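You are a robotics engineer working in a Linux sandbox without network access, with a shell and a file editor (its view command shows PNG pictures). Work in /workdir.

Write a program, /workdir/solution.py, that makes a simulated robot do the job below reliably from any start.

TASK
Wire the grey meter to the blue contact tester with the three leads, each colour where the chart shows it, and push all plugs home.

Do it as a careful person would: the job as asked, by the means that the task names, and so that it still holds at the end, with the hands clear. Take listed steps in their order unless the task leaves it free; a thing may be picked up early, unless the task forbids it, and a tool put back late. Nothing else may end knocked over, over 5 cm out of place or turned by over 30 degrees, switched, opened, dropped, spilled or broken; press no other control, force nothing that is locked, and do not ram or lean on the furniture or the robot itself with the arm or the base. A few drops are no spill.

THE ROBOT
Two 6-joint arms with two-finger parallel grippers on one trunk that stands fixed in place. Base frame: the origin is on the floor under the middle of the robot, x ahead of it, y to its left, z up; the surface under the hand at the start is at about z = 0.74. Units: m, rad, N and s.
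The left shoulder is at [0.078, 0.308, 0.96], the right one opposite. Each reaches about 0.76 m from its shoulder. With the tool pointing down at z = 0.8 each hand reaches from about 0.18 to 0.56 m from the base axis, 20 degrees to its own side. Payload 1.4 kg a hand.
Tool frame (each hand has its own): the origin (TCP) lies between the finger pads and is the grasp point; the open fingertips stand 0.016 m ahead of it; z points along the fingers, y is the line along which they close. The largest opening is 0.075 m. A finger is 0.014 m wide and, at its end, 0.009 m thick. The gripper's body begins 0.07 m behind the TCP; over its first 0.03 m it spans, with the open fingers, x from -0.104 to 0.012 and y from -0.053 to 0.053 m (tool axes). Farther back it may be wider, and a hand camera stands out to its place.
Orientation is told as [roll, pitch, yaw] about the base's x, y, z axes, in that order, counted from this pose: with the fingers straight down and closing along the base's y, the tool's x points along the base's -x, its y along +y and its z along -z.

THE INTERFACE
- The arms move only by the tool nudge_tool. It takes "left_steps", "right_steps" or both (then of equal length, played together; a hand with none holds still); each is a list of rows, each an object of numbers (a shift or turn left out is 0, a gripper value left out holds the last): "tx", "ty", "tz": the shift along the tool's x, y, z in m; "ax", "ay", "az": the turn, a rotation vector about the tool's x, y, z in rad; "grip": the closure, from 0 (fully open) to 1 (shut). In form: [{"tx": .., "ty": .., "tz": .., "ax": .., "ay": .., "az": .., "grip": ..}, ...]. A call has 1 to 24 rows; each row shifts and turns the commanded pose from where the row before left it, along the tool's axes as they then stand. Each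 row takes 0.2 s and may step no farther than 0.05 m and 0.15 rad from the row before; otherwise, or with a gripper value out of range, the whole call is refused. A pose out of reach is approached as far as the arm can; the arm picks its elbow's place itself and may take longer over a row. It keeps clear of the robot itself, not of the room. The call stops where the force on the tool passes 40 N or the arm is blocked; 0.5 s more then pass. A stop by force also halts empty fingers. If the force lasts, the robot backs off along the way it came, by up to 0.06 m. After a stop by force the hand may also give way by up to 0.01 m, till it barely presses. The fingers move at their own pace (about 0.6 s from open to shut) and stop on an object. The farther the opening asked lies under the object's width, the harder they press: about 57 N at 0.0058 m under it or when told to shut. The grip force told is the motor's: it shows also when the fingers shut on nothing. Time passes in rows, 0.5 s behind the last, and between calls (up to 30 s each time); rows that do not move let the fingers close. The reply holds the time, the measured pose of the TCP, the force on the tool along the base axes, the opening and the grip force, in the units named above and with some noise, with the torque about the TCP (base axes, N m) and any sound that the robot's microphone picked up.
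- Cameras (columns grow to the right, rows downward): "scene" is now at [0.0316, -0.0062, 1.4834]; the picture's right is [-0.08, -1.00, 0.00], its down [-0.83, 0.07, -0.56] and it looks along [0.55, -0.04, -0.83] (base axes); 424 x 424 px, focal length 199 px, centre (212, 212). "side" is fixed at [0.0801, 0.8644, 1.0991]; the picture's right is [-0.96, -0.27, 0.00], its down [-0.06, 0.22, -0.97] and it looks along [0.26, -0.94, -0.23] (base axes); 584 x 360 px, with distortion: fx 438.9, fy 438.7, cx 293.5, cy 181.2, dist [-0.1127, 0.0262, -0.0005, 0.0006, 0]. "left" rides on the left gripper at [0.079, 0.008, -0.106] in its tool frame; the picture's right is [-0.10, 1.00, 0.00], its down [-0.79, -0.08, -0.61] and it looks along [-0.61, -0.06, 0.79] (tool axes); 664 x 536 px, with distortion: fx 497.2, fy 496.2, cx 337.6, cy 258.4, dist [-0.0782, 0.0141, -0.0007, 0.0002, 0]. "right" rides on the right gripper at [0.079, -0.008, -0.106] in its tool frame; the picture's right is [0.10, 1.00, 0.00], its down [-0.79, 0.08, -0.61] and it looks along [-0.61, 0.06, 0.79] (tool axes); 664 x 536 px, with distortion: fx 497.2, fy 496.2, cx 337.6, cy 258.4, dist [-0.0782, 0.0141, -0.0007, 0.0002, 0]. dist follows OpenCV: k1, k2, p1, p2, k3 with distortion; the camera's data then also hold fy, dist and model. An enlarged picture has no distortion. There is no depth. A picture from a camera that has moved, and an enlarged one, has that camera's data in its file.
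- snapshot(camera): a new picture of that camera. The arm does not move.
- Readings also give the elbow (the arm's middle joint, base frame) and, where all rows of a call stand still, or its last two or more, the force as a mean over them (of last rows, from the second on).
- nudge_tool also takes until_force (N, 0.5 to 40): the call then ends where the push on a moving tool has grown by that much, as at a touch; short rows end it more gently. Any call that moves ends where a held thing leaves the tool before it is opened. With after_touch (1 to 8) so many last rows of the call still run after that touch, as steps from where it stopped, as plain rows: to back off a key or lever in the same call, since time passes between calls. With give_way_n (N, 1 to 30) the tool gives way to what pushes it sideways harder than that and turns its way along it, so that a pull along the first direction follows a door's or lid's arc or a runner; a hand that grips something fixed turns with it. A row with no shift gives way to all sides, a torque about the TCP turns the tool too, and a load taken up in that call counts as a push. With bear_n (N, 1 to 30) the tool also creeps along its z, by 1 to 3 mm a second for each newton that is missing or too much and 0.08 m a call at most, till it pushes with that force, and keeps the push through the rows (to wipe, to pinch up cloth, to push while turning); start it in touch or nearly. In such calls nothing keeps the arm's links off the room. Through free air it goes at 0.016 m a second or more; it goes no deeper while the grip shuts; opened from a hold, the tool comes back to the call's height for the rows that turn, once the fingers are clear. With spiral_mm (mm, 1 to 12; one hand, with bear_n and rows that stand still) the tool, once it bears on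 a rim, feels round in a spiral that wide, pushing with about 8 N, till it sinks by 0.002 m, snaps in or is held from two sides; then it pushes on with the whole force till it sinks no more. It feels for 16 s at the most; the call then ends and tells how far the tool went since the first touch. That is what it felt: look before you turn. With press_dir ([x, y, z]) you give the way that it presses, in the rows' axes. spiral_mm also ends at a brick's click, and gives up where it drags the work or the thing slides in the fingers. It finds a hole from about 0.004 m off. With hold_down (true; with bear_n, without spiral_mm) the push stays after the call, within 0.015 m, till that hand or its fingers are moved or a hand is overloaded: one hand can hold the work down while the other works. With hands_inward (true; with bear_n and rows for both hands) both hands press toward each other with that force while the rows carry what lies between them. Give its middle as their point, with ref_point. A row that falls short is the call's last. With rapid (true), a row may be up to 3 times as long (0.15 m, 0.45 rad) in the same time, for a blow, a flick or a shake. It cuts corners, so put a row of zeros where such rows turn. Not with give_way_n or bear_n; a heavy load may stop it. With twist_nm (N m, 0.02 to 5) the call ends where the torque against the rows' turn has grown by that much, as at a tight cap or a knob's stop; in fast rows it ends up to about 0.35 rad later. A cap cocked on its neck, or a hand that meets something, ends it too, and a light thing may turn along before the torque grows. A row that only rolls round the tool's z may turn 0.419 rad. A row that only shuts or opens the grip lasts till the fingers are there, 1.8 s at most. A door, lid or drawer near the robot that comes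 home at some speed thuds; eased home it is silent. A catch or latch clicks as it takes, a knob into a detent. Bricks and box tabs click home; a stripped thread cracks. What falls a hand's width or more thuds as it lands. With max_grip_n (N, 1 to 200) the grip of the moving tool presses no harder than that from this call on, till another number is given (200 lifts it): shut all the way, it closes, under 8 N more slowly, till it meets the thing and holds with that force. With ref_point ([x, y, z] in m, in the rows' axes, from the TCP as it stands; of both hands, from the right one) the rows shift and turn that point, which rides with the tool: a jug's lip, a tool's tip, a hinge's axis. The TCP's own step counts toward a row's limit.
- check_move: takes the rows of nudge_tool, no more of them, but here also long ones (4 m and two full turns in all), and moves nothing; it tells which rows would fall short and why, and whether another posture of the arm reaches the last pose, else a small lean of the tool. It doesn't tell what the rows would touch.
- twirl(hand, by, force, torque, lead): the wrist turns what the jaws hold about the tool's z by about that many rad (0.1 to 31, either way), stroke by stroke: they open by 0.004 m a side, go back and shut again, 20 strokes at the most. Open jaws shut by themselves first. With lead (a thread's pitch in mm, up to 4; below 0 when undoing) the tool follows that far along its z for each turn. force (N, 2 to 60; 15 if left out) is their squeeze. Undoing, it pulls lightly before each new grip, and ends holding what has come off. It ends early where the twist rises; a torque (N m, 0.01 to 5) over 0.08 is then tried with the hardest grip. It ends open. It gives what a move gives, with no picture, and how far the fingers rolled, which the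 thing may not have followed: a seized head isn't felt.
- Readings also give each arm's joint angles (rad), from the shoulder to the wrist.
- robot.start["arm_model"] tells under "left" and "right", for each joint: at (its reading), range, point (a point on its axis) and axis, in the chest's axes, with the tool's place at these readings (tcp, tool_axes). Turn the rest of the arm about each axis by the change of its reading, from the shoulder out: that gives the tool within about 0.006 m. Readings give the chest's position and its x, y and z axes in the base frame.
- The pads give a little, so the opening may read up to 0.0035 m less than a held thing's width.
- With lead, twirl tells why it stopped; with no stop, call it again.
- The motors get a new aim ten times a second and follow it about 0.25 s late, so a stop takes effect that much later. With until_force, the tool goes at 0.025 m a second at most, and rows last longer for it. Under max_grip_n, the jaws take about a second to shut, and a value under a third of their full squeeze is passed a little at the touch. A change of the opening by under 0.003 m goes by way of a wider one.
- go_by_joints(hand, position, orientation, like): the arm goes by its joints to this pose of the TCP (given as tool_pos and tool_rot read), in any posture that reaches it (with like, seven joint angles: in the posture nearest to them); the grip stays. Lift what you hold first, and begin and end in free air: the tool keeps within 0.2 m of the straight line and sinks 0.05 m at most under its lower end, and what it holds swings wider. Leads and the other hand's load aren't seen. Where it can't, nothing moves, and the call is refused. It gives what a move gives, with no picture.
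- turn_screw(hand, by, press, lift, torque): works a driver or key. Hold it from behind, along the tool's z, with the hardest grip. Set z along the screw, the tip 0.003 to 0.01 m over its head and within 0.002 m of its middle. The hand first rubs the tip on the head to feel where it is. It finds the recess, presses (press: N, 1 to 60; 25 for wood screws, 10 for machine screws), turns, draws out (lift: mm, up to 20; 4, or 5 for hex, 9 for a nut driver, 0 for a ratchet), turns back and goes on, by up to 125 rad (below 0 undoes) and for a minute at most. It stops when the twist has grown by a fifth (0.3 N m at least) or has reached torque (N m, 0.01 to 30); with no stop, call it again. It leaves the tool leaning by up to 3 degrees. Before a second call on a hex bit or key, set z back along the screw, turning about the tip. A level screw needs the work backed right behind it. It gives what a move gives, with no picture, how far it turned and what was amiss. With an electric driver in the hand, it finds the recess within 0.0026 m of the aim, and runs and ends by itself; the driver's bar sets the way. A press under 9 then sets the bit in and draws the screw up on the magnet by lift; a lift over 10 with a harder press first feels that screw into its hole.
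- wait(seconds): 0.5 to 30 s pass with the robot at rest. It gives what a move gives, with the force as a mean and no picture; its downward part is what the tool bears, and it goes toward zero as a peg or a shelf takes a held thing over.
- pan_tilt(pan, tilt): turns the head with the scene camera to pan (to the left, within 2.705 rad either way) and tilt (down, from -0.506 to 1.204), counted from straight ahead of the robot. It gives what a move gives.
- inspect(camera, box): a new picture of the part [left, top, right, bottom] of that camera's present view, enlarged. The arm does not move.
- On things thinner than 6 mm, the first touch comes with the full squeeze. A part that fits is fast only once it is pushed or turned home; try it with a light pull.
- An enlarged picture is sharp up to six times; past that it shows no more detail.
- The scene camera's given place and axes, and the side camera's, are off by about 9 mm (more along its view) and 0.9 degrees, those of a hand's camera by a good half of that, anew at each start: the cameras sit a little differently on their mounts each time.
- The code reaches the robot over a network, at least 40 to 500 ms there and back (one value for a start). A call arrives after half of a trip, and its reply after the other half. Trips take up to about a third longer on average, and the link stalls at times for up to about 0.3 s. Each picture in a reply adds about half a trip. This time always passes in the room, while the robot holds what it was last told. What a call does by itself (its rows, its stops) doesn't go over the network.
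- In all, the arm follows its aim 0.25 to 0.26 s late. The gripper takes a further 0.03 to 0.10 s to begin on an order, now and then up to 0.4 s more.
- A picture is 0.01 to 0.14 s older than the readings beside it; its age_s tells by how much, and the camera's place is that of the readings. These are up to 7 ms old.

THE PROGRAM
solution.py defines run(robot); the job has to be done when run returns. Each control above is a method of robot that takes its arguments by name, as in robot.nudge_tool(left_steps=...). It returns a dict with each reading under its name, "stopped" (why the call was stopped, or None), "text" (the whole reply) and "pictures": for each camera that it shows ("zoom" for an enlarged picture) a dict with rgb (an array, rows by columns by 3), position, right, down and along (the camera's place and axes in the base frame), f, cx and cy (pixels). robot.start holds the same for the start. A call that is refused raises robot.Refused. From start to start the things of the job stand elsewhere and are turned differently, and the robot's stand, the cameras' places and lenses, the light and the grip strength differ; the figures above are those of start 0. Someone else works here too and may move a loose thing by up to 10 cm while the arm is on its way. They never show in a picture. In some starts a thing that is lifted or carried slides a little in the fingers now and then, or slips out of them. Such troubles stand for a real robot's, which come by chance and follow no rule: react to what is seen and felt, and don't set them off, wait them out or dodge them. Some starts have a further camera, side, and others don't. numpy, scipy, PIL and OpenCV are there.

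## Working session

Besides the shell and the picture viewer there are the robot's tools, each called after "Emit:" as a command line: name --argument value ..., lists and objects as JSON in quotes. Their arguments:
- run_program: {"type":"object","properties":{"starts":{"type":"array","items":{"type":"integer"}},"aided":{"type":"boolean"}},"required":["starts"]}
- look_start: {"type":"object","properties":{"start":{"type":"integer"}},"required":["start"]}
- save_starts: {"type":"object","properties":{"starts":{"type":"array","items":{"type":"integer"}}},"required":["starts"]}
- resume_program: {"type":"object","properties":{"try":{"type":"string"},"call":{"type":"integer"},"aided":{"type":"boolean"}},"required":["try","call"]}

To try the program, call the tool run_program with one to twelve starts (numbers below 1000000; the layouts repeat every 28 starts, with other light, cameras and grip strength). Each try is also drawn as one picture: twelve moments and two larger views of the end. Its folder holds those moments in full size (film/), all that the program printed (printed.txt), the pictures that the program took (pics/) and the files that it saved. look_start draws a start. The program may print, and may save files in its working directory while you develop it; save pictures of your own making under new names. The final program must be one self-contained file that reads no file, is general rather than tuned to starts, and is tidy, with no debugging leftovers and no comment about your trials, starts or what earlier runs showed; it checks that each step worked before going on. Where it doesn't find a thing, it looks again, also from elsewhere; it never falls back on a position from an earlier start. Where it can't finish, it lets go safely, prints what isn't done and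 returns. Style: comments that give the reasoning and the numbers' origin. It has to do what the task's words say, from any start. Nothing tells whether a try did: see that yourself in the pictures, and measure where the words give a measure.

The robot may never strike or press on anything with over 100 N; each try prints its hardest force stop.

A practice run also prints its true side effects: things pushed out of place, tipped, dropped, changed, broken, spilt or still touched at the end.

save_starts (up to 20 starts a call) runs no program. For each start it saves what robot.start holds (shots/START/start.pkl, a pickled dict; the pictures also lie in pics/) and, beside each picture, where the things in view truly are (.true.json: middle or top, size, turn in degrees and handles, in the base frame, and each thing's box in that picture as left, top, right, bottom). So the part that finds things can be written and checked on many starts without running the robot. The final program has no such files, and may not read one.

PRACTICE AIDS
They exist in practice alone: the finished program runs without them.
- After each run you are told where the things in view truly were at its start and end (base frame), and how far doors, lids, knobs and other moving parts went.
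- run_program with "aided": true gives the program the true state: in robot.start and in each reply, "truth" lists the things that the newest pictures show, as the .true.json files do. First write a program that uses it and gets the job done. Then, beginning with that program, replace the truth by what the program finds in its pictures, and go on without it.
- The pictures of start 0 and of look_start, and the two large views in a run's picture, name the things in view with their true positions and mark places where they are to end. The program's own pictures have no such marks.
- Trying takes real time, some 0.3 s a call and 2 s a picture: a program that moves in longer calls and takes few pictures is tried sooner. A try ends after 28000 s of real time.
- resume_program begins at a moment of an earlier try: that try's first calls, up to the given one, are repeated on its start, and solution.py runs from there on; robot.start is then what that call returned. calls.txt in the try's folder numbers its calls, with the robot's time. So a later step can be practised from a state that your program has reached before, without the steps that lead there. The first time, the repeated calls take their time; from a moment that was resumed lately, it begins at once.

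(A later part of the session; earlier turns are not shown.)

```bash
cd /workdir; cat src/30_boxes.py src/45_survey.py
```

```text
# ---------------------------------------------------------------- seeing the boxes

def socket_rows(view, middle, reach):
    """(score, frame) of every row of four dark discs at the sockets' height, best first."""
    span = np.arange(-reach, reach, MM)
    points = grid(shift(middle[0], middle[1], SOCKET_Z), 0, span, 1, span)
    flat, shown = view.flatten(points)
    light = np.log(flat.max(2) + 10)
    # On this level plane an upright disc is drawn out along the line of sight by 1 / slope.
    sight = np.r_[middle[:2], SOCKET_Z] - view.frame[:3, 3]
    slope, along = -sight[2] / np.linalg.norm(sight[:2]), unit(sight[:2])
    x, y = np.mgrid[-30:31, -30:31]
    a, b = (x * along[0] + y * along[1]) * slope, y * along[0] - x * along[1]
    radius, sector = np.hypot(a, b), np.floor(np.arctan2(a, b) / (np.pi / 3)) % 6
    # A disc (8.4 mm) is darker than the face in every direction, which a letter or a lead is not.
    around = np.min([mean_under(light, (radius > 10.5) & (radius < 13) & (sector == i))
                     for i in range(6)], axis=0)
    within = np.max([mean_under(light, (radius > 3) & (radius < 7) & (sector // 2 == i))
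                     for i in range(3)], axis=0)
    found = peaks((around - within) * shown, 0.2, 15, 40)
    spots = np.array([points[row, column] for row, column, _ in found]).reshape(-1, 3)
    rows = []
    for i, j in itertools.combinations(range(len(spots)), 2):
        # A hand camera that is not yet levelled misjudges the pitch by up to a fifth.
        if 0.8 < np.linalg.norm(spots[i] - spots[j]) / (3 * PITCH) < 1.25:
            gaps = np.linalg.norm(np.linspace(spots[i], spots[j], 4)[:, None] - spots, axis=2)
            if gaps.min(1).max() < 4 * MM:
                four = gaps.argmin(1)
                centre, inward = spots[four].mean(0), unit(np.cross(spots[i] - spots[j], UP))
                if inward @ (centre - view.frame[:3, 3]) < 0:
                    inward, four = -inward, four[::-1]
                frame = level(centre, bearing_of(inward))
                rows.append((min(found[k][2] for k in four), frame, view.pixels(spots[four])))
    return sorted(rows, key=lambda row: -row[0])


def face_name(view, frame):
    """Which box a face belongs to, by the colour between its sockets."""
    between = apply(frame, [[0, y, z] for y in (-PITCH, 0, PITCH) for z in (-8 * MM, 0)])
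    red, _, blue = np.median(sample(view.rgb, view.pixels(between)), axis=0)
    return "tester" if blue > 1.8 * red else "meter"      # about 3 for the blue, 1.1 for the grey


def fit_frame(view, frame, model, pixels, scale, slack):
    """The frame that puts the model's points on these pixels. Points off by much more than scale
    count little; slack (rad, m) is how far the given frame is trusted."""
    def misses(six):
        off = (view.pixels(apply(frame @ twist(six), model)) - pixels) / scale
        soft = off / (1 + (off ** 2).sum(1, keepdims=True)) ** 0.4
        return np.r_[soft.ravel(), six / np.repeat(slack, 3)]
    return frame @ twist(least_squares(misses, np.zeros(6), x_scale=np.repeat(slack, 3)).x)


def fit_rings(view, frame, pixels):
    """A face's full pose from the outlines of its four discs, or None if they do not fit."""
    centres = np.c_[np.zeros(4), SOCKET_Y, np.zeros(4)]
    frame = fit_frame(view, frame, centres, pixels, 3.0, (0.1, 0.05))
    angles = np.linspace(0, 2 * np.pi, 48, endpoint=False)
    spokes = np.c_[0 * angles, np.cos(angles), np.sin(angles)]
    for reach in (2.5 * MM, 1.5 * MM, 1.2 * MM):
        radii = RING + np.linspace(-reach, reach, 41)
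        lines = centres[:, None, None] + spokes[None, :, None] * radii[None, None, :, None]
        # Blue is the channel in which both faces are lighter than the discs.
        profiles = sample(view.rgb[..., 2], view.pixels(apply(frame, lines)))
        edge, _ = summit(gaussian_filter1d(profiles, 3, order=1))
        rim = centres[:, None] + spokes * np.interp(edge, np.arange(41), radii)[..., None]
        seen = view.pixels(apply(frame, rim))

        def misses(x):                # blur moves the outline alike all round: x[6] takes that up
            face = frame @ twist(x)
            local = apply(inverse(face), view.on_plane(seen, face[:3, 3], face[:3, 0]))
            return (np.linalg.norm(local - centres[:, None], axis=2) - RING - x[6]).ravel() / (0.1 * MM)
        fit = least_squares(misses, np.zeros(7), loss="cauchy", x_scale=[0.01] * 3 + [MM] * 4)
        frame = frame @ twist(fit.x)
    return frame if np.abs(fit.fun).reshape(4, -1).mean(1).max() < 2.5 else None


class Face:
    """A box's front as first seen, cut into patches. Once plugs and fingers hide the discs, the
    lettering still tells where the face is."""

    STEP = MM / 3
    HALF = 18                         # a patch is 12 mm wide: about one letter

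    def __init__(self, view, frame):
        self.heights = np.arange(32 * MM, -42 * MM, -self.STEP)
        self.widths = np.arange(95 * MM, -95 * MM, -self.STEP)
        flat, shown = view.flatten(grid(frame, 2, self.heights, 1, self.widths))
        self.image = cv2.GaussianBlur(flat.mean(2), (0, 0), 1.0)
        size = 2 * self.HALF + 1
        whole = cv2.erode(shown.astype(np.uint8), np.ones((size, size)), borderValue=0)
        detail = cv2.cornerMinEigenVal(self.image, size - 10) * whole
        self.spots = [spot[:2] for spot in peaks(detail, 0.12 * detail.max(), 16, 90)]

    def matches(self, view, frame, reach):
        """The patches that show again within reach of where the frame puts them."""
        pad, half = int(reach / self.STEP), self.HALF
        heights = self.heights[0] - self.STEP * np.arange(-pad, len(self.heights) + pad)
        widths = self.widths[0] - self.STEP * np.arange(-pad, len(self.widths) + pad)
        flat, shown = view.flatten(grid(frame, 2, heights, 1, widths))
        image = cv2.GaussianBlur(flat.mean(2), (0, 0), 1.0)
        model, seen = [], []
        for row, column in self.spots:
            patch = self.image[row - half:row + half + 1, column - half:column + half + 1]
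            window = image[row - half:row + half + 2 * pad + 1, column - half:column + half + 2 * pad + 1]
            score = cv2.matchTemplate(window, patch, cv2.TM_CCOEFF_NORMED)
            i, j = np.unravel_index(score.argmax(), score.shape)
            whole = shown[row + i - half:row + i + half + 1, column + j - half:column + j + half + 1].all()
            if score[i, j] > 0.8 and whole and 0 < min(i, j) and max(i, j) < 2 * pad:
                model.append([0, self.widths[column], self.heights[row]])
                seen.append([0, self.widths[column] - self.STEP * (summit(score[i])[0] - pad),
                             self.heights[row] - self.STEP * (summit(score[:, j])[0] - pad)])
        return np.reshape(model, (-1, 3)), np.reshape(seen, (-1, 3))

    def track(self, view, frame, reach):
        """The face's pose, if it lies within reach of this frame; else None."""
        pixel = np.linalg.norm(frame[:3, 3] - view.frame[:3, 3]) / view.focal[0]
        for reach, scale in ((reach, 1.5 * MM), (3 * MM, 0.4 * MM), (1.5 * MM, 0.15 * MM)):
            model, seen = self.matches(view, frame, reach)
            if len(model) < 8:
                return None
            pixels = view.pixels(apply(frame, seen))
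            # Discs and letters repeat, so start from the shift that most patches agree on.
            moves = seen - model
            agree = np.linalg.norm(moves[:, None] - moves, axis=2) < 4 * MM
            frame = frame @ shift(*np.median(moves[agree[agree.sum(1).argmax()]], axis=0))
            frame = fit_frame(view, frame, model, pixels, scale / pixel, (3 * DEG, 20 * MM))
        good = np.linalg.norm(view.pixels(apply(frame, model)) - pixels, axis=1) * pixel < 0.35 * MM
        # A pose needs points that are spread both ways over the face.
        if good.sum() < 8 or np.any(np.ptp(model[good, 1:], axis=0) < (40 * MM, 15 * MM)):
            return None
        return frame

    def search(self, view, frame):
        """The face's rough pose after its box was shifted by up to 0.12 m and turned by up to 25 degrees
        from this frame; None if the picture does not show it."""
        def details(image):           # light and shade over more than a letter's width do not count
            return np.clip(image - cv2.GaussianBlur(image, (0, 0), 4), -25, 25)
        pattern = details(cv2.resize(self.image, None, fx=1 / 6, fy=1 / 6, interpolation=cv2.INTER_AREA))
        heights = self.heights[3] - 2 * MM * np.arange(-25, pattern.shape[0] + 25)
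        widths = self.widths[3] - 2 * MM * np.arange(-65, pattern.shape[1] + 65)
        pixels = 2 * MM * view.focal[0] / distance(frame, view.frame)
        grey, best = cv2.GaussianBlur(view.rgb.mean(2), (0, 0), 0.4 * pixels), (0.35, None)
        for depth, heading in itertools.product(np.arange(-120, 121, 20) * MM, np.arange(-24, 25, 6) * DEG):
            plane = frame @ level([depth, 0, 0], heading)
            flat = details(view.flatten(grid(plane, 2, heights, 1, widths), grey)[0])
            _, score, _, (column, row) = cv2.minMaxLoc(cv2.matchTemplate(flat, pattern, cv2.TM_CCOEFF_NORMED))
            if score > best[0]:
                best = score, plane @ shift(0, (65 - column) * 2 * MM, (25 - row) * 2 * MM)
        return best[1]


# ---------------------------------------------------------------- the head's camera

def box_spans(name, margin=0.0):
    return ((-margin, BOX_DEPTH + margin), (-BOX_HALF_WIDTH - margin, BOX_HALF_WIDTH + margin),
            (TABLE - SOCKET_Z, BOX_TOP[name] + margin))


def box_corners(name, frame, margin=0.0):
    return apply(frame, cuboid(*box_spans(name, margin)))


def enlarged(robot, points):
    """The head's view, with the part that shows these points pieced together from enlarged pictures.
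    Tiles of 125 px make a plug ten pixels wide."""
    view = View(robot.snapshot(camera="scene")["pictures"]["scene"])
    pixels = np.clip(view.pixels(points), 0, view.size)
    low, high = pixels.min(0), pixels.max(0)
    counts = np.maximum(np.ceil((high - low) / 125), 1).astype(int)
    size = max(int(((high - low) / counts).max()) + 4, 71)
    corners = [np.clip(np.linspace(a, b - size, n) if n > 1 else [(a + b - size) / 2], 0, limit - size)
               for a, b, n, limit in zip(low, high, counts, view.size)]
    view.rgb = cv2.resize(view.rgb, None, fx=4, fy=4)
    view.size, view.focal, view.centre = view.size * 4, view.focal * 4, view.centre * 4 + 1.5
    for left, top in itertools.product(*corners):
        box = [int(left), int(top), int(left) + size, int(top) + size]
        tile = View(robot.inspect(camera="scene", box=box)["pictures"]["zoom"])
        scale = view.focal / tile.focal
        cv2.warpAffine(tile.rgb, np.c_[np.diag(scale), view.centre - scale * tile.centre],
                       tuple(map(int, view.size)), view.rgb, borderMode=cv2.BORDER_TRANSPARENT)
    return view


def blue_patches(rgb):
    """(middle, left, top, width, height) of the blue patches in a picture, largest first. The blue
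    paint's log ratio of blue to red lies about 1 over that of white and grey things."""
    blueness = np.log((rgb[..., 2] + 8) / (rgb[..., 0] + 8))
    mask = (blueness > np.percentile(blueness, 70) + 0.4).astype(np.uint8)
    _, _, stats, middles = cv2.connectedComponentsWithStats(cv2.morphologyEx(mask, cv2.MORPH_CLOSE, np.ones((3, 3))))
    return [(middles[i], *stats[i, :4]) for i in np.argsort(-stats[1:, 4]) + 1 if stats[i, 4] > 80]


def boxes_in(view, near):
    """The frames of the boxes that stand within 0.4 m of this point, by name."""
    boxes = {}
    for _, frame, _ in socket_rows(view, near, 0.4):
        boxes.setdefault(face_name(view, frame), frame)
    return boxes


def wall_in(view, middle, table):
    """A frame on the table's right edge, where a tan wall rises: x along it, y away from it."""
    def share(frame):
        """Along how much of this line there is table inside and a warmer colour outside."""
        flat, _ = view.flatten(grid(frame, 0, np.arange(-0.22, 0.16, 0.01), 1, np.arange(-0.68, -0.12, 0.002)))
        tint = np.log((flat + 8) / (table + 8))
        warm = tint[..., 0] - tint[..., 2]
        inside = (np.abs(warm) < 0.15) & (np.abs(tint[..., 1]) < 0.6)
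        runs = [cv2.blur(part.astype(np.float32), (12, 1)) for part in (warm > 0.2, inside)]
        return (runs[0][:, :-12] * runs[1][:, 12:]).mean(0)
    frames = [middle @ level([0, 0, 0], heading) for heading in np.arange(-25, 25.5, 0.5) * DEG]
    shares = np.array([share(frame) for frame in frames])
    i, j = np.unravel_index(shares.argmax(), shares.shape)
    return frames[i] @ shift(y=-0.68 + (j + 5.5) * 0.002) if shares[i, j] > 0.25 else None


def front_in(view, middle):
    """Where along the frame's x the table's front edge lies: its side is dark."""
    depths = np.arange(-0.2, -0.36, -0.002)
    flat, _ = view.flatten(grid(middle, 0, depths, 1, np.arange(-0.35, 0.35, 0.005)))
    # The plate may hide half of the edge, and is dark too.
    light = np.percentile(np.log(flat[..., 0] + 8), 70, axis=1)
    return depths[np.argmax(light < light[0] - 0.3) - 1]


def chart_in(view, frame):
    """{colour: (meter's socket, tester's socket)} as the chart shows it, or None. The chart has a row of
    eight dots, the last four on a blue panel, in the order of the sockets; each wire ends in two of them.
    frame stands on the table under the chart and faces it."""
    flat, _ = view.flatten(grid(frame, 2, np.arange(0.60, 0.15, -MM), 1, np.arange(0.42, -0.42, -MM)))
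    panels = blue_patches(flat)
    if not panels:
        return None
    _, left, top, width, height = panels[0]
    # A dot's radius is a twentieth of the panel's width; the row lies in the panel's lowest quarter.
    y, x = np.mgrid[-20:21, -20:21]
    radius = np.hypot(x, y) / (0.052 * width)
    smooth = cv2.GaussianBlur(np.log(flat + 20), (0, 0), 0.8)
    edges = np.minimum(np.hypot(*np.gradient(smooth, axis=(0, 1))).max(2), 0.1)
    sector = np.floor(np.arctan2(y, x) / (np.pi / 2) + 0.5) % 4
    score = np.min([mean_under(edges, (np.abs(radius - 1) < 0.25) & (sector == i)) for i in range(4)], axis=0) \
        - mean_under(edges, radius < 0.4)
    score[:top + int(0.7 * height)], score[top + int(1.02 * height):] = 0, 0
    score[:, left + width:], score[:, :max(left - int(1.5 * width), 0)] = 0, 0
    dots = np.array(sorted(peaks(score, 0.015, 0.15 * width, 8), key=lambda dot: dot[1])).reshape(-1, 3)
    if len(dots) < 8 or np.sum(dots[:, 1] > left) != 4:
        return None
    steps = np.diff(dots[:, 1].reshape(2, 4))
    if np.any(np.ptp(steps, axis=1) > 0.25 * steps.mean(1)):
        return None
    inks = np.array([flat[int(row) - 2:int(row) + 3, int(column) - 2:int(column) + 3].mean((0, 1))
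                     for row, column, _ in dots])
    paper = inks[inks.min(1).argmax()]                        # an unused socket's dot is white
    names = np.select([colour_match(inks, paper, "red") > 0.6, colour_match(inks, paper, "yellow") > 0.6,
                       (inks / paper).max(1) < 0.45], COLOURS, "").reshape(2, 4)
    if any(np.any((names == colour).sum(1) != 1) for colour in COLOURS):
        return None
    return {colour: tuple(map(int, (names == colour).argmax(1))) for colour in COLOURS}
```

```bash
cd /workdir; cat src/40_plugs.py
```

```text
# ---------------------------------------------------------------- seeing the plugs

def solid(rings, sides, longest=3 * MM):
    """Corners and edges of a convex prism with these (x, half width) rings. The edges are cut into pieces
    no longer than this, each given by its two ends and the outward normals of its two faces."""
    angles = (np.arange(sides) + 0.5) * 2 * np.pi / sides
    circle = np.c_[0 * angles, np.cos(angles), np.sin(angles)] / np.cos(np.pi / sides)
    corners = np.array([circle * half + [x, 0, 0] for x, half in rings])
    after = np.roll(corners, -1, axis=1)
    normals = unit(np.cross(corners[1:] - corners[:-1], after[:-1] - corners[:-1]))
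    ends = np.tile([[[1.0, 0, 0]]], (1, sides, 1))
    faces = np.concatenate([ends, normals, -ends])
    round_edges = np.stack([corners, after, faces[:-1], faces[1:]], 2)
    long_edges = np.stack([corners[:-1], corners[1:], normals, np.roll(normals, 1, axis=1)], 2)
    pieces = []
    for start, end, *sides in np.concatenate([round_edges, long_edges]).reshape(-1, 4, 3):
        cuts = np.linspace(start, end, int(np.linalg.norm(end - start) / longest) + 2)
        pieces += [[a, b, *sides] for a, b in zip(cuts[:-1], cuts[1:])]
    return corners.reshape(-1, 3), np.array(pieces)


REAR = -BODY - BEVEL
BODY_RINGS = [(0, FLAT), (-BODY, FLAT), (REAR, BEVEL_FLAT)]
BODY_CORNERS, BODY_EDGES = solid(BODY_RINGS, 8)
TAIL_CORNERS, TAIL_EDGES = solid([(REAR, TAIL_RADII[0]), (REAR - TAIL, TAIL_RADII[1])], 16)
LEAD_CORNERS, _ = solid([(REAR - TAIL, CABLE), (REAR - TAIL - 10 * MM, CABLE)], 8)
EDGES = np.concatenate([BODY_EDGES, TAIL_EDGES])
OF_BODY = np.arange(len(EDGES)) < len(BODY_EDGES)
FINE_EDGES = np.concatenate([solid(BODY_RINGS, 8, 1.5 * MM)[1], TAIL_EDGES])
ALONG = np.arange(-65, 15) * MM       # places along a plug, from its lead to the tip of its pin


def hull_mask(shape, *point_sets):
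    mask = np.zeros(shape, np.uint8)
    for points in point_sets:
        cv2.fillConvexPoly(mask, cv2.convexHull(np.round(points * 8).astype(np.int32)), 1, shift=3)
    return mask


class Ground:
    """A picture thrown onto the level of a point, round that point, at 1 px per mm, rows along x."""

    def __init__(self, view, middle, reach, room, arms):
        span = np.arange(-reach, reach, MM)
        self.eye = view.frame[:3, 3]
        self.points = grid(shift(*middle), 0, span, 1, span)
        flat, self.shown = view.flatten(self.points)
        self.shown &= room.on_table(self.points) & ((self.points - self.eye) @ view.frame[:3, 2] > 0)
        for corners in room.screens(arms):
            if corners[:, 2].max() < self.eye[2] or np.all((corners - self.eye) @ view.frame[:3, 2] > 0):
                self.shown &= hull_mask(self.shown.shape, self.cells(corners)[:, ::-1]) == 0
        # Most of what lies round a plug is table.
        self.table = np.median(flat[self.shown], axis=0) if self.shown.any() else np.full(3, 128.0)
        self.match = {colour: colour_match(flat, self.table, colour) * self.shown for colour in COLOURS}
        # From afar the black lead is too thin to show its hue. It is a dark line, 3 to 9 mm wide, like nothing
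        # else but the shadows close beside the other leads.
        dark = cv2.morphologyEx(-np.log((flat + 8) / (self.table + 8)).max(2), cv2.MORPH_OPEN, disc(3))
        line = np.minimum(ramp(dark, 0.3, 0.6), ramp(cv2.morphologyEx(dark, cv2.MORPH_TOPHAT, disc(9)), 0.2, 0.45))
        near = cv2.dilate(np.maximum(self.match["red"], self.match["yellow"]), disc(13))
        self.match["black"] = np.maximum(self.match["black"], line * self.shown * (near < 0.5))

    def cells(self, points):
        """(row, column) at which the camera shows these points."""
        height = self.eye[2] - self.points[0, 0, 2]
        drop = np.maximum(self.eye[2] - points[..., 2:], height / 20)
        return (self.eye + (points - self.eye) * height / drop - self.points[0, 0])[..., :2] / MM

    def hides(self, point):
        return sample(self.shown.astype(np.float32), self.cells(point[None])[..., ::-1])[0] < 0.5

    def plugs(self, colour, headings=np.arange(0, 360, 10) * DEG, expected=()):
        """(score, frame) of what looks like a plug of this colour, best first."""
        own, found = self.match[colour], []
        # What is hidden, by another lead too, may or may not be the plug.
        hidden = np.clip(sum(self.match.values()) - own + ~self.shown, 0, 1 - own)
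        layers = np.pad(np.dstack([own + 0.5 * hidden, own + 0.15 * hidden]), [(75, 75), (75, 75), (0, 0)])
        # 9 mm fit into a plug's body and not into a lead.
        seeds = [peak[:2] for peak in peaks(cv2.blur(own, (9, 9)) - cv2.blur(own, (41, 41)), 0.35, 22, 8)]
        for row, column in seeds + [self.cells(place).astype(int) for place in expected]:
            window, place = layers[row:row + 151, column:column + 151], self.points[row, column]
            scores = [self.likeness(window, place, heading) for heading in headings]
            step, i, j = np.unravel_index(np.argmax(scores), np.shape(scores))
            frame = level(place + [(i - 15) * MM, (j - 15) * MM, 0], headings[step])
            found.append((np.max(scores), frame @ shift(BODY / 2)))
        found.sort(key=lambda plug: -plug[0])
        return [(score, frame) for i, (score, frame) in enumerate(found)
                if score > 0.45 and all(distance(frame, other) > 12 * MM for _, other in found[:i])]

    def likeness(self, window, place, heading):
        """How well a plug with this heading fits at each cell within 15 mm of the place. A plug is
        coloured over its body and tail and not beside or ahead of them, which tells it from a lead or
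        a patch of that colour, and tells its front from its rear."""
        frame = level(place, heading) @ shift(BODY / 2)
        inner, outer = (sliding_window_view(window[..., i], (31, 31)) for i in (0, 1))

        def drawn(*solids):
            parts = [self.cells(apply(frame, part)) - self.cells(place) + 60 for part in solids]
            return hull_mask((121, 121), *[part[:, ::-1] for part in parts])

        def mean(layer, mask):
            return layer[rows[::3], columns[::3]].sum(0) / max(len(rows[::3]), 1)
        body, whole = drawn(BODY_CORNERS), drawn(BODY_CORNERS, TAIL_CORNERS, LEAD_CORNERS)
        away = cv2.distanceTransform(1 - whole, cv2.DIST_L2, 3)
        border = (away > 1.5) & (away < 5.5) & (cv2.distanceTransform(1 - body, cv2.DIST_L2, 3) < 8)
        ahead = drawn(BODY_CORNERS + [14 * MM, 0, 0]) & (away > 3)
        tail = drawn(TAIL_CORNERS, LEAD_CORNERS) & (1 - body)
        fill = mean(inner, cv2.erode(body, np.ones((3, 3))))
        return np.minimum(fill, 0.75 * fill + 0.3 * mean(inner, tail)) - mean(outer, border) - 0.4 * mean(outer, ahead)

    def lead_at(self, colour, frames):
        """Of these frames, the one behind which 15 mm of lead of this colour lie; None if there is none."""
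        line = np.arange(-15, 1)[:, None] * [MM, 0, 0]
        cells = self.cells(np.array([apply(frame, line) for frame in frames]))
        scores = sample(cv2.blur(self.match[colour], (3, 3)), cells[..., ::-1]).mean(1)
        return frames[scores.argmax()] if scores.max() > 0.25 else None

    def lead(self, colour, plug):
        """Frames 10 mm apart along the first 0.2 m of a plug's lead, x toward the plug."""
        frames = [plug @ shift(REAR - TAIL, 0, CABLE - FLAT)]
        while len(frames) < 20:
            frame = self.lead_at(colour, [frames[-1] @ level([0, side * MM, 0], bend * DEG)
                                          for bend in range(-40, 41, 10) for side in (0, -2, 2)])
            if frame is None:
                break
            frames.append(frame @ shift(-10 * MM))
        return frames[1:]

    def lost_ends(self, colour):
        """Where leads of this colour run out of sight: frames as if their plugs lay just beyond."""
        rim = cv2.dilate((~self.shown).astype(np.uint8), np.ones((13, 13)))
        for row, column, _ in peaks(cv2.blur(self.match[colour], (3, 3)) * rim, 0.5, 25, 6):
            frames = [level(self.points[row, column], heading * DEG) for heading in range(0, 360, 10)]
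            frames = [frame for frame in frames if self.hides(apply(frame, [20 * MM, 0, 0]))]
            frame = self.lead_at(colour, frames) if frames else None
            if frame is not None:
                yield frame @ shift(TAIL - REAR)

    def litter(self, frame, lengths, widths, but=None):
        """The share of a patch of table, with these spans (mm) in the frame, that leads and plugs cover."""
        cells = self.cells(grid(frame, 0, np.arange(*lengths) * MM, 1, np.arange(*widths) * MM))
        return sum(sample(self.match[colour], cells[..., ::-1]).mean() for colour in COLOURS if colour != but)

    def leads_at(self, plug, colour):
        """For each place along a lying plug of this colour, from 0 to 1: whether another lead lies over it, and
        whether one lies beside it where the fingers shut."""
        def others(sides, heights):
            points = np.stack(np.broadcast_arrays(ALONG[:, None], sides * MM, heights), -1)
            cells = self.cells(apply(plug, points))[..., ::-1]
            return sum(sample(self.match[other], cells) for other in COLOURS if other != colour)
        top = np.interp(ALONG, [REAR - TAIL, REAR - MM, REAR, 0, MM], [CABLE, TAIL_RADII[0], FLAT, FLAT, CABLE])
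        over = ramp(others(np.arange(-1, 2), top[:, None]).mean(1), 0.3, 0.7)
        beside = ramp(others(np.r_[-17:-6, 7:18], CABLE - FLAT).sum(1), 1, 3)
        # The grey pin would pass for a black lead, but a lead shows beside it too.
        return over * ((ALONG < -MM) | (beside[ALONG > -5 * MM].sum() > 2)), beside


def plug_marks(view, frame):
    """The pieces of edge that the camera sees of a plug at this pose: their ends in the plug's frame,
    their normals and lengths in the picture, and which of them lie on the plug's outline."""
    eye = apply(inverse(frame), view.frame[:3, 3])
    facing = (np.einsum("eij,ej->ei", EDGES[:, 2:], eye - EDGES[:, 0]) > 0).sum(1)
    ends = view.pixels(apply(frame, EDGES[:, :2]))
    middles, normals = ends.mean(1), unit(ends[:, 1] - ends[:, 0]) @ [[0, 1], [-1, 0]]
    body, tail, lead = (view.pixels(apply(frame, part)) for part in (BODY_CORNERS, TAIL_CORNERS, LEAD_CORNERS))
    centres = np.where(OF_BODY[:, None], body.mean(0), tail.mean(0))
    normals *= np.sign(((middles - centres) * normals).sum(1, keepdims=True))

    def within(part):
        sides = ConvexHull(part).equations
        return (middles @ sides[:, :2].T + sides[:, 2]).max(1) < 1
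    from_behind = eye[0] < REAR
    hidden = within(lead) | np.where(OF_BODY, within(tail) & from_behind, within(body) & (not from_behind))
    outline = (facing == 1) & ~np.where(OF_BODY, within(tail), within(body))
    # The tail is nearly round: along it only its outline shows.
    sharp = OF_BODY | (EDGES[:, 0, 0] == EDGES[:, 1, 0])
    keep = ((facing == 1) | ((facing == 2) & sharp)) & ~hidden & view.inside(middles, 6)
    return EDGES[keep, :2], normals[keep], np.linalg.norm(ends[:, 1] - ends[:, 0], axis=1)[keep], outline[keep]


def fit_plug(view, match, frame):
    """Draw a lying plug's pose onto the edges in the picture: first its outline onto the colour's border,
    then all edges onto the steepest change nearby. Returns the pose and the share of the edges that was found."""
    slack = np.array([0.15, 0.1, 0.3, 0.03, 0.03, 0.012])     # how far the given pose is trusted: 3 rad, 3 m
    first, six = frame, np.zeros(6)
    pixel = distance(frame, view.frame) / view.focal[0]
    for reach in np.array([4, 2.5, 1.2, 0.7, 0.5, 0.4]) * MM:
        pieces, normals, _, outline = plug_marks(view, frame)
        spots = apply(frame, pieces[:, :1] + np.linspace(0.15, 0.85, 6)[:, None] * np.diff(pieces, axis=1))
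        offsets = np.arange(-1.0, 1.01, 0.05) * max(reach / pixel, 2.0)
        lines = view.pixels(spots)[:, :, None] + normals[:, None, None] * offsets[:, None]
        blur = max(0.8 / (offsets[1] - offsets[0]), 1.0)
        drop = -gaussian_filter1d(sample(match, lines).mean(1), 2 * blur, order=1) * 5 * blur
        change = np.linalg.norm(gaussian_filter1d(sample(view.rgb, lines).mean(1), blur, axis=1, order=1),
                                axis=2) * 2.5 * blur
        near = np.exp(-0.5 * (offsets / offsets[-1]) ** 2)
        if reach > 0.9 * MM:
            where, height = summit(drop * near)
            weight = np.clip(height / 0.5, 0, 1) * outline
        else:
            where, height = summit(change * near)
            weight = np.clip((height - 2) / 12, 0, 1) * np.where(outline, 1, 0.6)
        weight *= (where > 1) & (where < len(offsets) - 2)
        model = pieces.mean(1)
        target = view.pixels(apply(frame, model)) + normals * np.interp(where, np.arange(41), offsets)[:, None]
        scale = max(reach / 5 / pixel, 0.4)

        def gaps(six):
            return ((view.pixels(apply(first @ twist(six), model)) - target) * normals).sum(1)

        def misses(six):
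            off = gaps(six) / scale
            return np.r_[weight * off / (1 + off ** 2) ** 0.4, six / slack]
        six = least_squares(misses, six, x_scale=[0.01] * 3 + [MM] * 3, xtol=1e-4, ftol=1e-4).x
        frame = first @ twist(six)
    found = weight * np.exp(-0.5 * (gaps(six) / max(0.15 * MM / pixel, 0.6)) ** 2)
    return frame, 0.6 * found[outline].mean() + 0.4 * found[~outline].mean() / 0.6


def lying_plug(view, ground, colour, guess, reach, swing):
    """The pose of the plug that lies within reach (m) and swing (degrees) of the guess; None if there is none.
    A right fit finds 0.55 to 0.8 of the edges. One that went astray finds under 0.5: the strict colour may
    leave out a mirroring face, and the faint one may take in the plug's shadow."""
    middle, best = guess @ shift(-BODY / 2), (0.5, None)
    strict, faint = (colour_match(view.rgb, ground.table, colour, faint) for faint in (False, True))
    headings = heading_of(guess) + np.arange(-swing, swing + 1, 10) * DEG
    seeds = [frame for _, frame in ground.plugs(colour, headings, [middle[:3, 3]])
             if distance(frame @ shift(-BODY / 2), middle) < 1.5 * reach] + [guess]
    others = [shift(7 * MM), shift(-7 * MM), *(pose(turn([roll, 0, 0])) for roll in (0.3, -0.3)),
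              shift(y=4 * MM), shift(y=-4 * MM)]
    for seed, match in itertools.product(seeds + [seeds[0] @ other for other in others],
                                         ((strict + faint) / 2, faint, strict)):
        frame, found = fit_plug(view, match, seed)
        # The plug's size in the picture tells its height, which the readings give to some 15 mm.
        found -= ((apply(frame, [-BODY / 2, 0, 0])[2] - guess[2, 3]) / (60 * MM)) ** 2
        trace("see", colour, eul(frame), found)
        if found > best[0]:
            best = found, level(frame[:3, 3], heading_of(frame))
        if found > 0.72:
            break
    return best[1]


def held_marks(view, upright, roll):
    """The pieces of edge that show of a plug between the pads, rolled about its axis from this frame: their
    middles, their lengths and outward normals in the picture, their places along the plug, and how much
    lighter than the inner face the outer one shines."""
    frame = upright @ pose(turn([roll, 0, 0]))
    ends = apply(frame, FINE_EDGES[:, :2])
    x, y, z = apply(inverse(upright), ends.mean(1)).T
    sights = unit(apply(inverse(frame), view.frame[:3, 3]) - FINE_EDGES[:, 0])
    facing = np.einsum("eij,ej->ei", FINE_EDGES[:, 2:], sights)
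    ring, outline = FINE_EDGES[:, 0, 0] == FINE_EDGES[:, 1, 0], facing.min(1) < 0
    # The pads cover the sides and the lead hangs before the bottom.
    keep = (facing.max(1) > 0) & (np.abs(y) < FLAT - 0.8 * MM) & ((z > 0) | (np.abs(y) > 2.5 * MM)) \
        & (ring | outline | (x > REAR))
    middles, axis = ends[keep].mean(1), frame[:3, 3] + x[keep, None] * frame[:3, 0]
    normals = np.diff(view.pixels(ends[keep]), axis=1)[:, 0] @ [[0, 1], [-1, 0]]
    normals *= np.sign((normals * (view.pixels(middles) - view.pixels(axis))).sum(1, keepdims=True))
    # The more a face is seen edge on, the more it mirrors.
    step = np.ptp((1 - np.clip(facing, 0, 1)) ** 3, axis=1) * (ring | outline) * (x < 0.1 * MM - BODY)
    return middles, np.linalg.norm(normals, axis=1), unit(normals), x[keep], step[keep]


def edge_field(view, sigma):
    """For each pixel: the direction of a thin edge, doubled so that dark-to-light and light-to-dark are the
    same (12 grey levels count as half an edge); and the slope of blue, which only mirroring adds to a plug."""
    down, right = np.array(np.gradient(cv2.GaussianBlur(view.rgb, (0, 0), sigma), axis=(0, 1))) * sigma * 2.5
    doubled = ((right + 1j * down) ** 2).mean(2)
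    size = np.sqrt(np.abs(doubled)).astype(np.float32) + 1e-6
    thin = cv2.morphologyEx(size, cv2.MORPH_TOPHAT, disc(2 * int(2 * sigma) + 1))
    doubled *= thin / (thin + 12) / size ** 2
    slopes = np.tanh(np.dstack([right[..., 2], down[..., 2]]) / 60)
    return np.dstack([doubled.real, doubled.imag, slopes]).astype(np.float32)


def held_plug(view, guess):
    """The pose of a plug between the pads, which leave it free to slide and to pitch, and how many mm of edge
    show ahead of its shoulder. The camera sees it from behind, and its faces mirror the box, so its outline is
    of little use. First the shoulder is found, which tells place and roll; then the front edge, which tells
    the pitch; then both are refined."""
    def steps(span, step):
        return np.arange(-span, span + step / 2, step)

    def shown(points, normals):
        seen = cv2.remap(field, view.pixels(points).astype(np.float32), None, cv2.INTER_LINEAR)
        return np.maximum((seen[..., :2] @ [1, 1j] * (normals @ [1, -1j]) ** 2).real, 0), (seen[..., 2:] * normals).sum(-1)
    pixel, pivot = distance(guess, view.frame) / view.focal[0], shift(-BODY, 0, FLAT)
    plug, roll, fits = guess, 0.0, {}
    sight = unit((guess @ pivot - view.frame)[:3, 3])
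    across = unit(np.cross(sight, guess[:3, 1]))
    # Each stage: the part, the blur (mm), turns (roll, pitch, yaw; degrees) and shifts (along the line of
    # sight, sideways, up; mm) to try.
    for part, blur, turns, moves in (
            ("rear", 0.15, (np.arange(-15, 23, 7.5), [0], [0]), ([0], steps(1, 0.2), steps(7, 0.15))),
            ("rear", 0.08, (steps(4, 2), [0], [0]), (steps(6, 1), steps(0.2, 0.1), steps(0.3, 0.1))),
            ("front", 0.09, ([0], steps(21, 0.3), steps(2.4, 0.8)), ([0], [0], [0])),
            ("all", 0.06, (steps(2, 1), steps(0.3, 0.15), steps(0.4, 0.2)),
             (steps(2, 0.5), steps(0.1, 0.05), steps(0.1, 0.05)))):
        sigma, best = blur * MM / pixel, (-np.inf, None, None)
        field = edge_field(view, sigma)
        moves = cuboid(*moves) * MM @ [sight, np.cross(across, sight), across]
        for more, pitch, yaw in cuboid(*turns) * DEG:
            upright = plug @ pivot @ pose(turn([0, pitch, yaw])) @ inverse(pivot)
            middles, lengths, normals, xs, step = held_marks(view, upright, roll + more)
            length = np.diff(view.pixels(apply(upright @ pivot, [[0, 0, 0], [BODY, 0, 0]])), axis=0)[0, 1]
            rear = xs < 0.1 * MM - BODY
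            used = {"rear": rear, "front": ~rear | (xs < REAR - 0.1 * MM), "all": rear | ~rear}[part]
            used = used & (rear | (abs(length) > 5 * sigma))
            edge, slope = shown(middles[used] + moves[:, None], normals[used])
            scores = (edge - 0.05 + 2 * (part != "front") * step[used] * slope) @ lengths[used] * pixel / MM
            scores -= 0.2 * np.abs(((plug @ pivot - guess @ pivot)[:3, 3] + moves) @ sight) / MM
            scores -= 0.1 * abs(pitch) / DEG
            # An edge of the box beyond the plug would pass for its front, if the top between were not bare.
            front, backs = used & (xs > -0.1 * MM), np.arange(4 * sigma, length - 5 * sigma, sigma) / length * BODY
            if len(backs) and front.any():
                between, _ = shown(middles[front] - backs[:, None, None] * upright[:3, 0], normals[front])
                scores -= (between @ lengths[front]).max() * pixel / MM
            if scores.max() > best[0]:
                best = scores.max(), shift(*moves[scores.argmax()]) @ upright, roll + more
        fits[part], plug, roll = best
    return plug, fits["front"]


def covered(view, plug, colour):
    """The share of a held plug's rear end that has another hue than its own: a lead lies in front of it."""
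    rear = np.vstack([BODY_CORNERS[BODY_CORNERS[:, 0] == REAR], TAIL_CORNERS])
    pixels = view.rgb[hull_mask(view.rgb.shape[:2], view.pixels(apply(plug, rear))) > 0]
    return np.mean(np.any([(colour_match(pixels, np.full(3, 128.0), hue) > 0.4) != (hue == colour)
                           for hue in ("red", "yellow")], axis=0))


def plug_shows(view, socket, colour, table):
    """How much of this colour shows where a plug in this socket has the rear half of its body."""
    points = grid(socket, 0, np.arange(-27, -11) * MM, 1, np.arange(-10, 11) * MM)
    across = colour_match(view.flatten(points)[0], table, colour).mean(0)
    return sliding_window_view(across, 9).mean(1).max()
```

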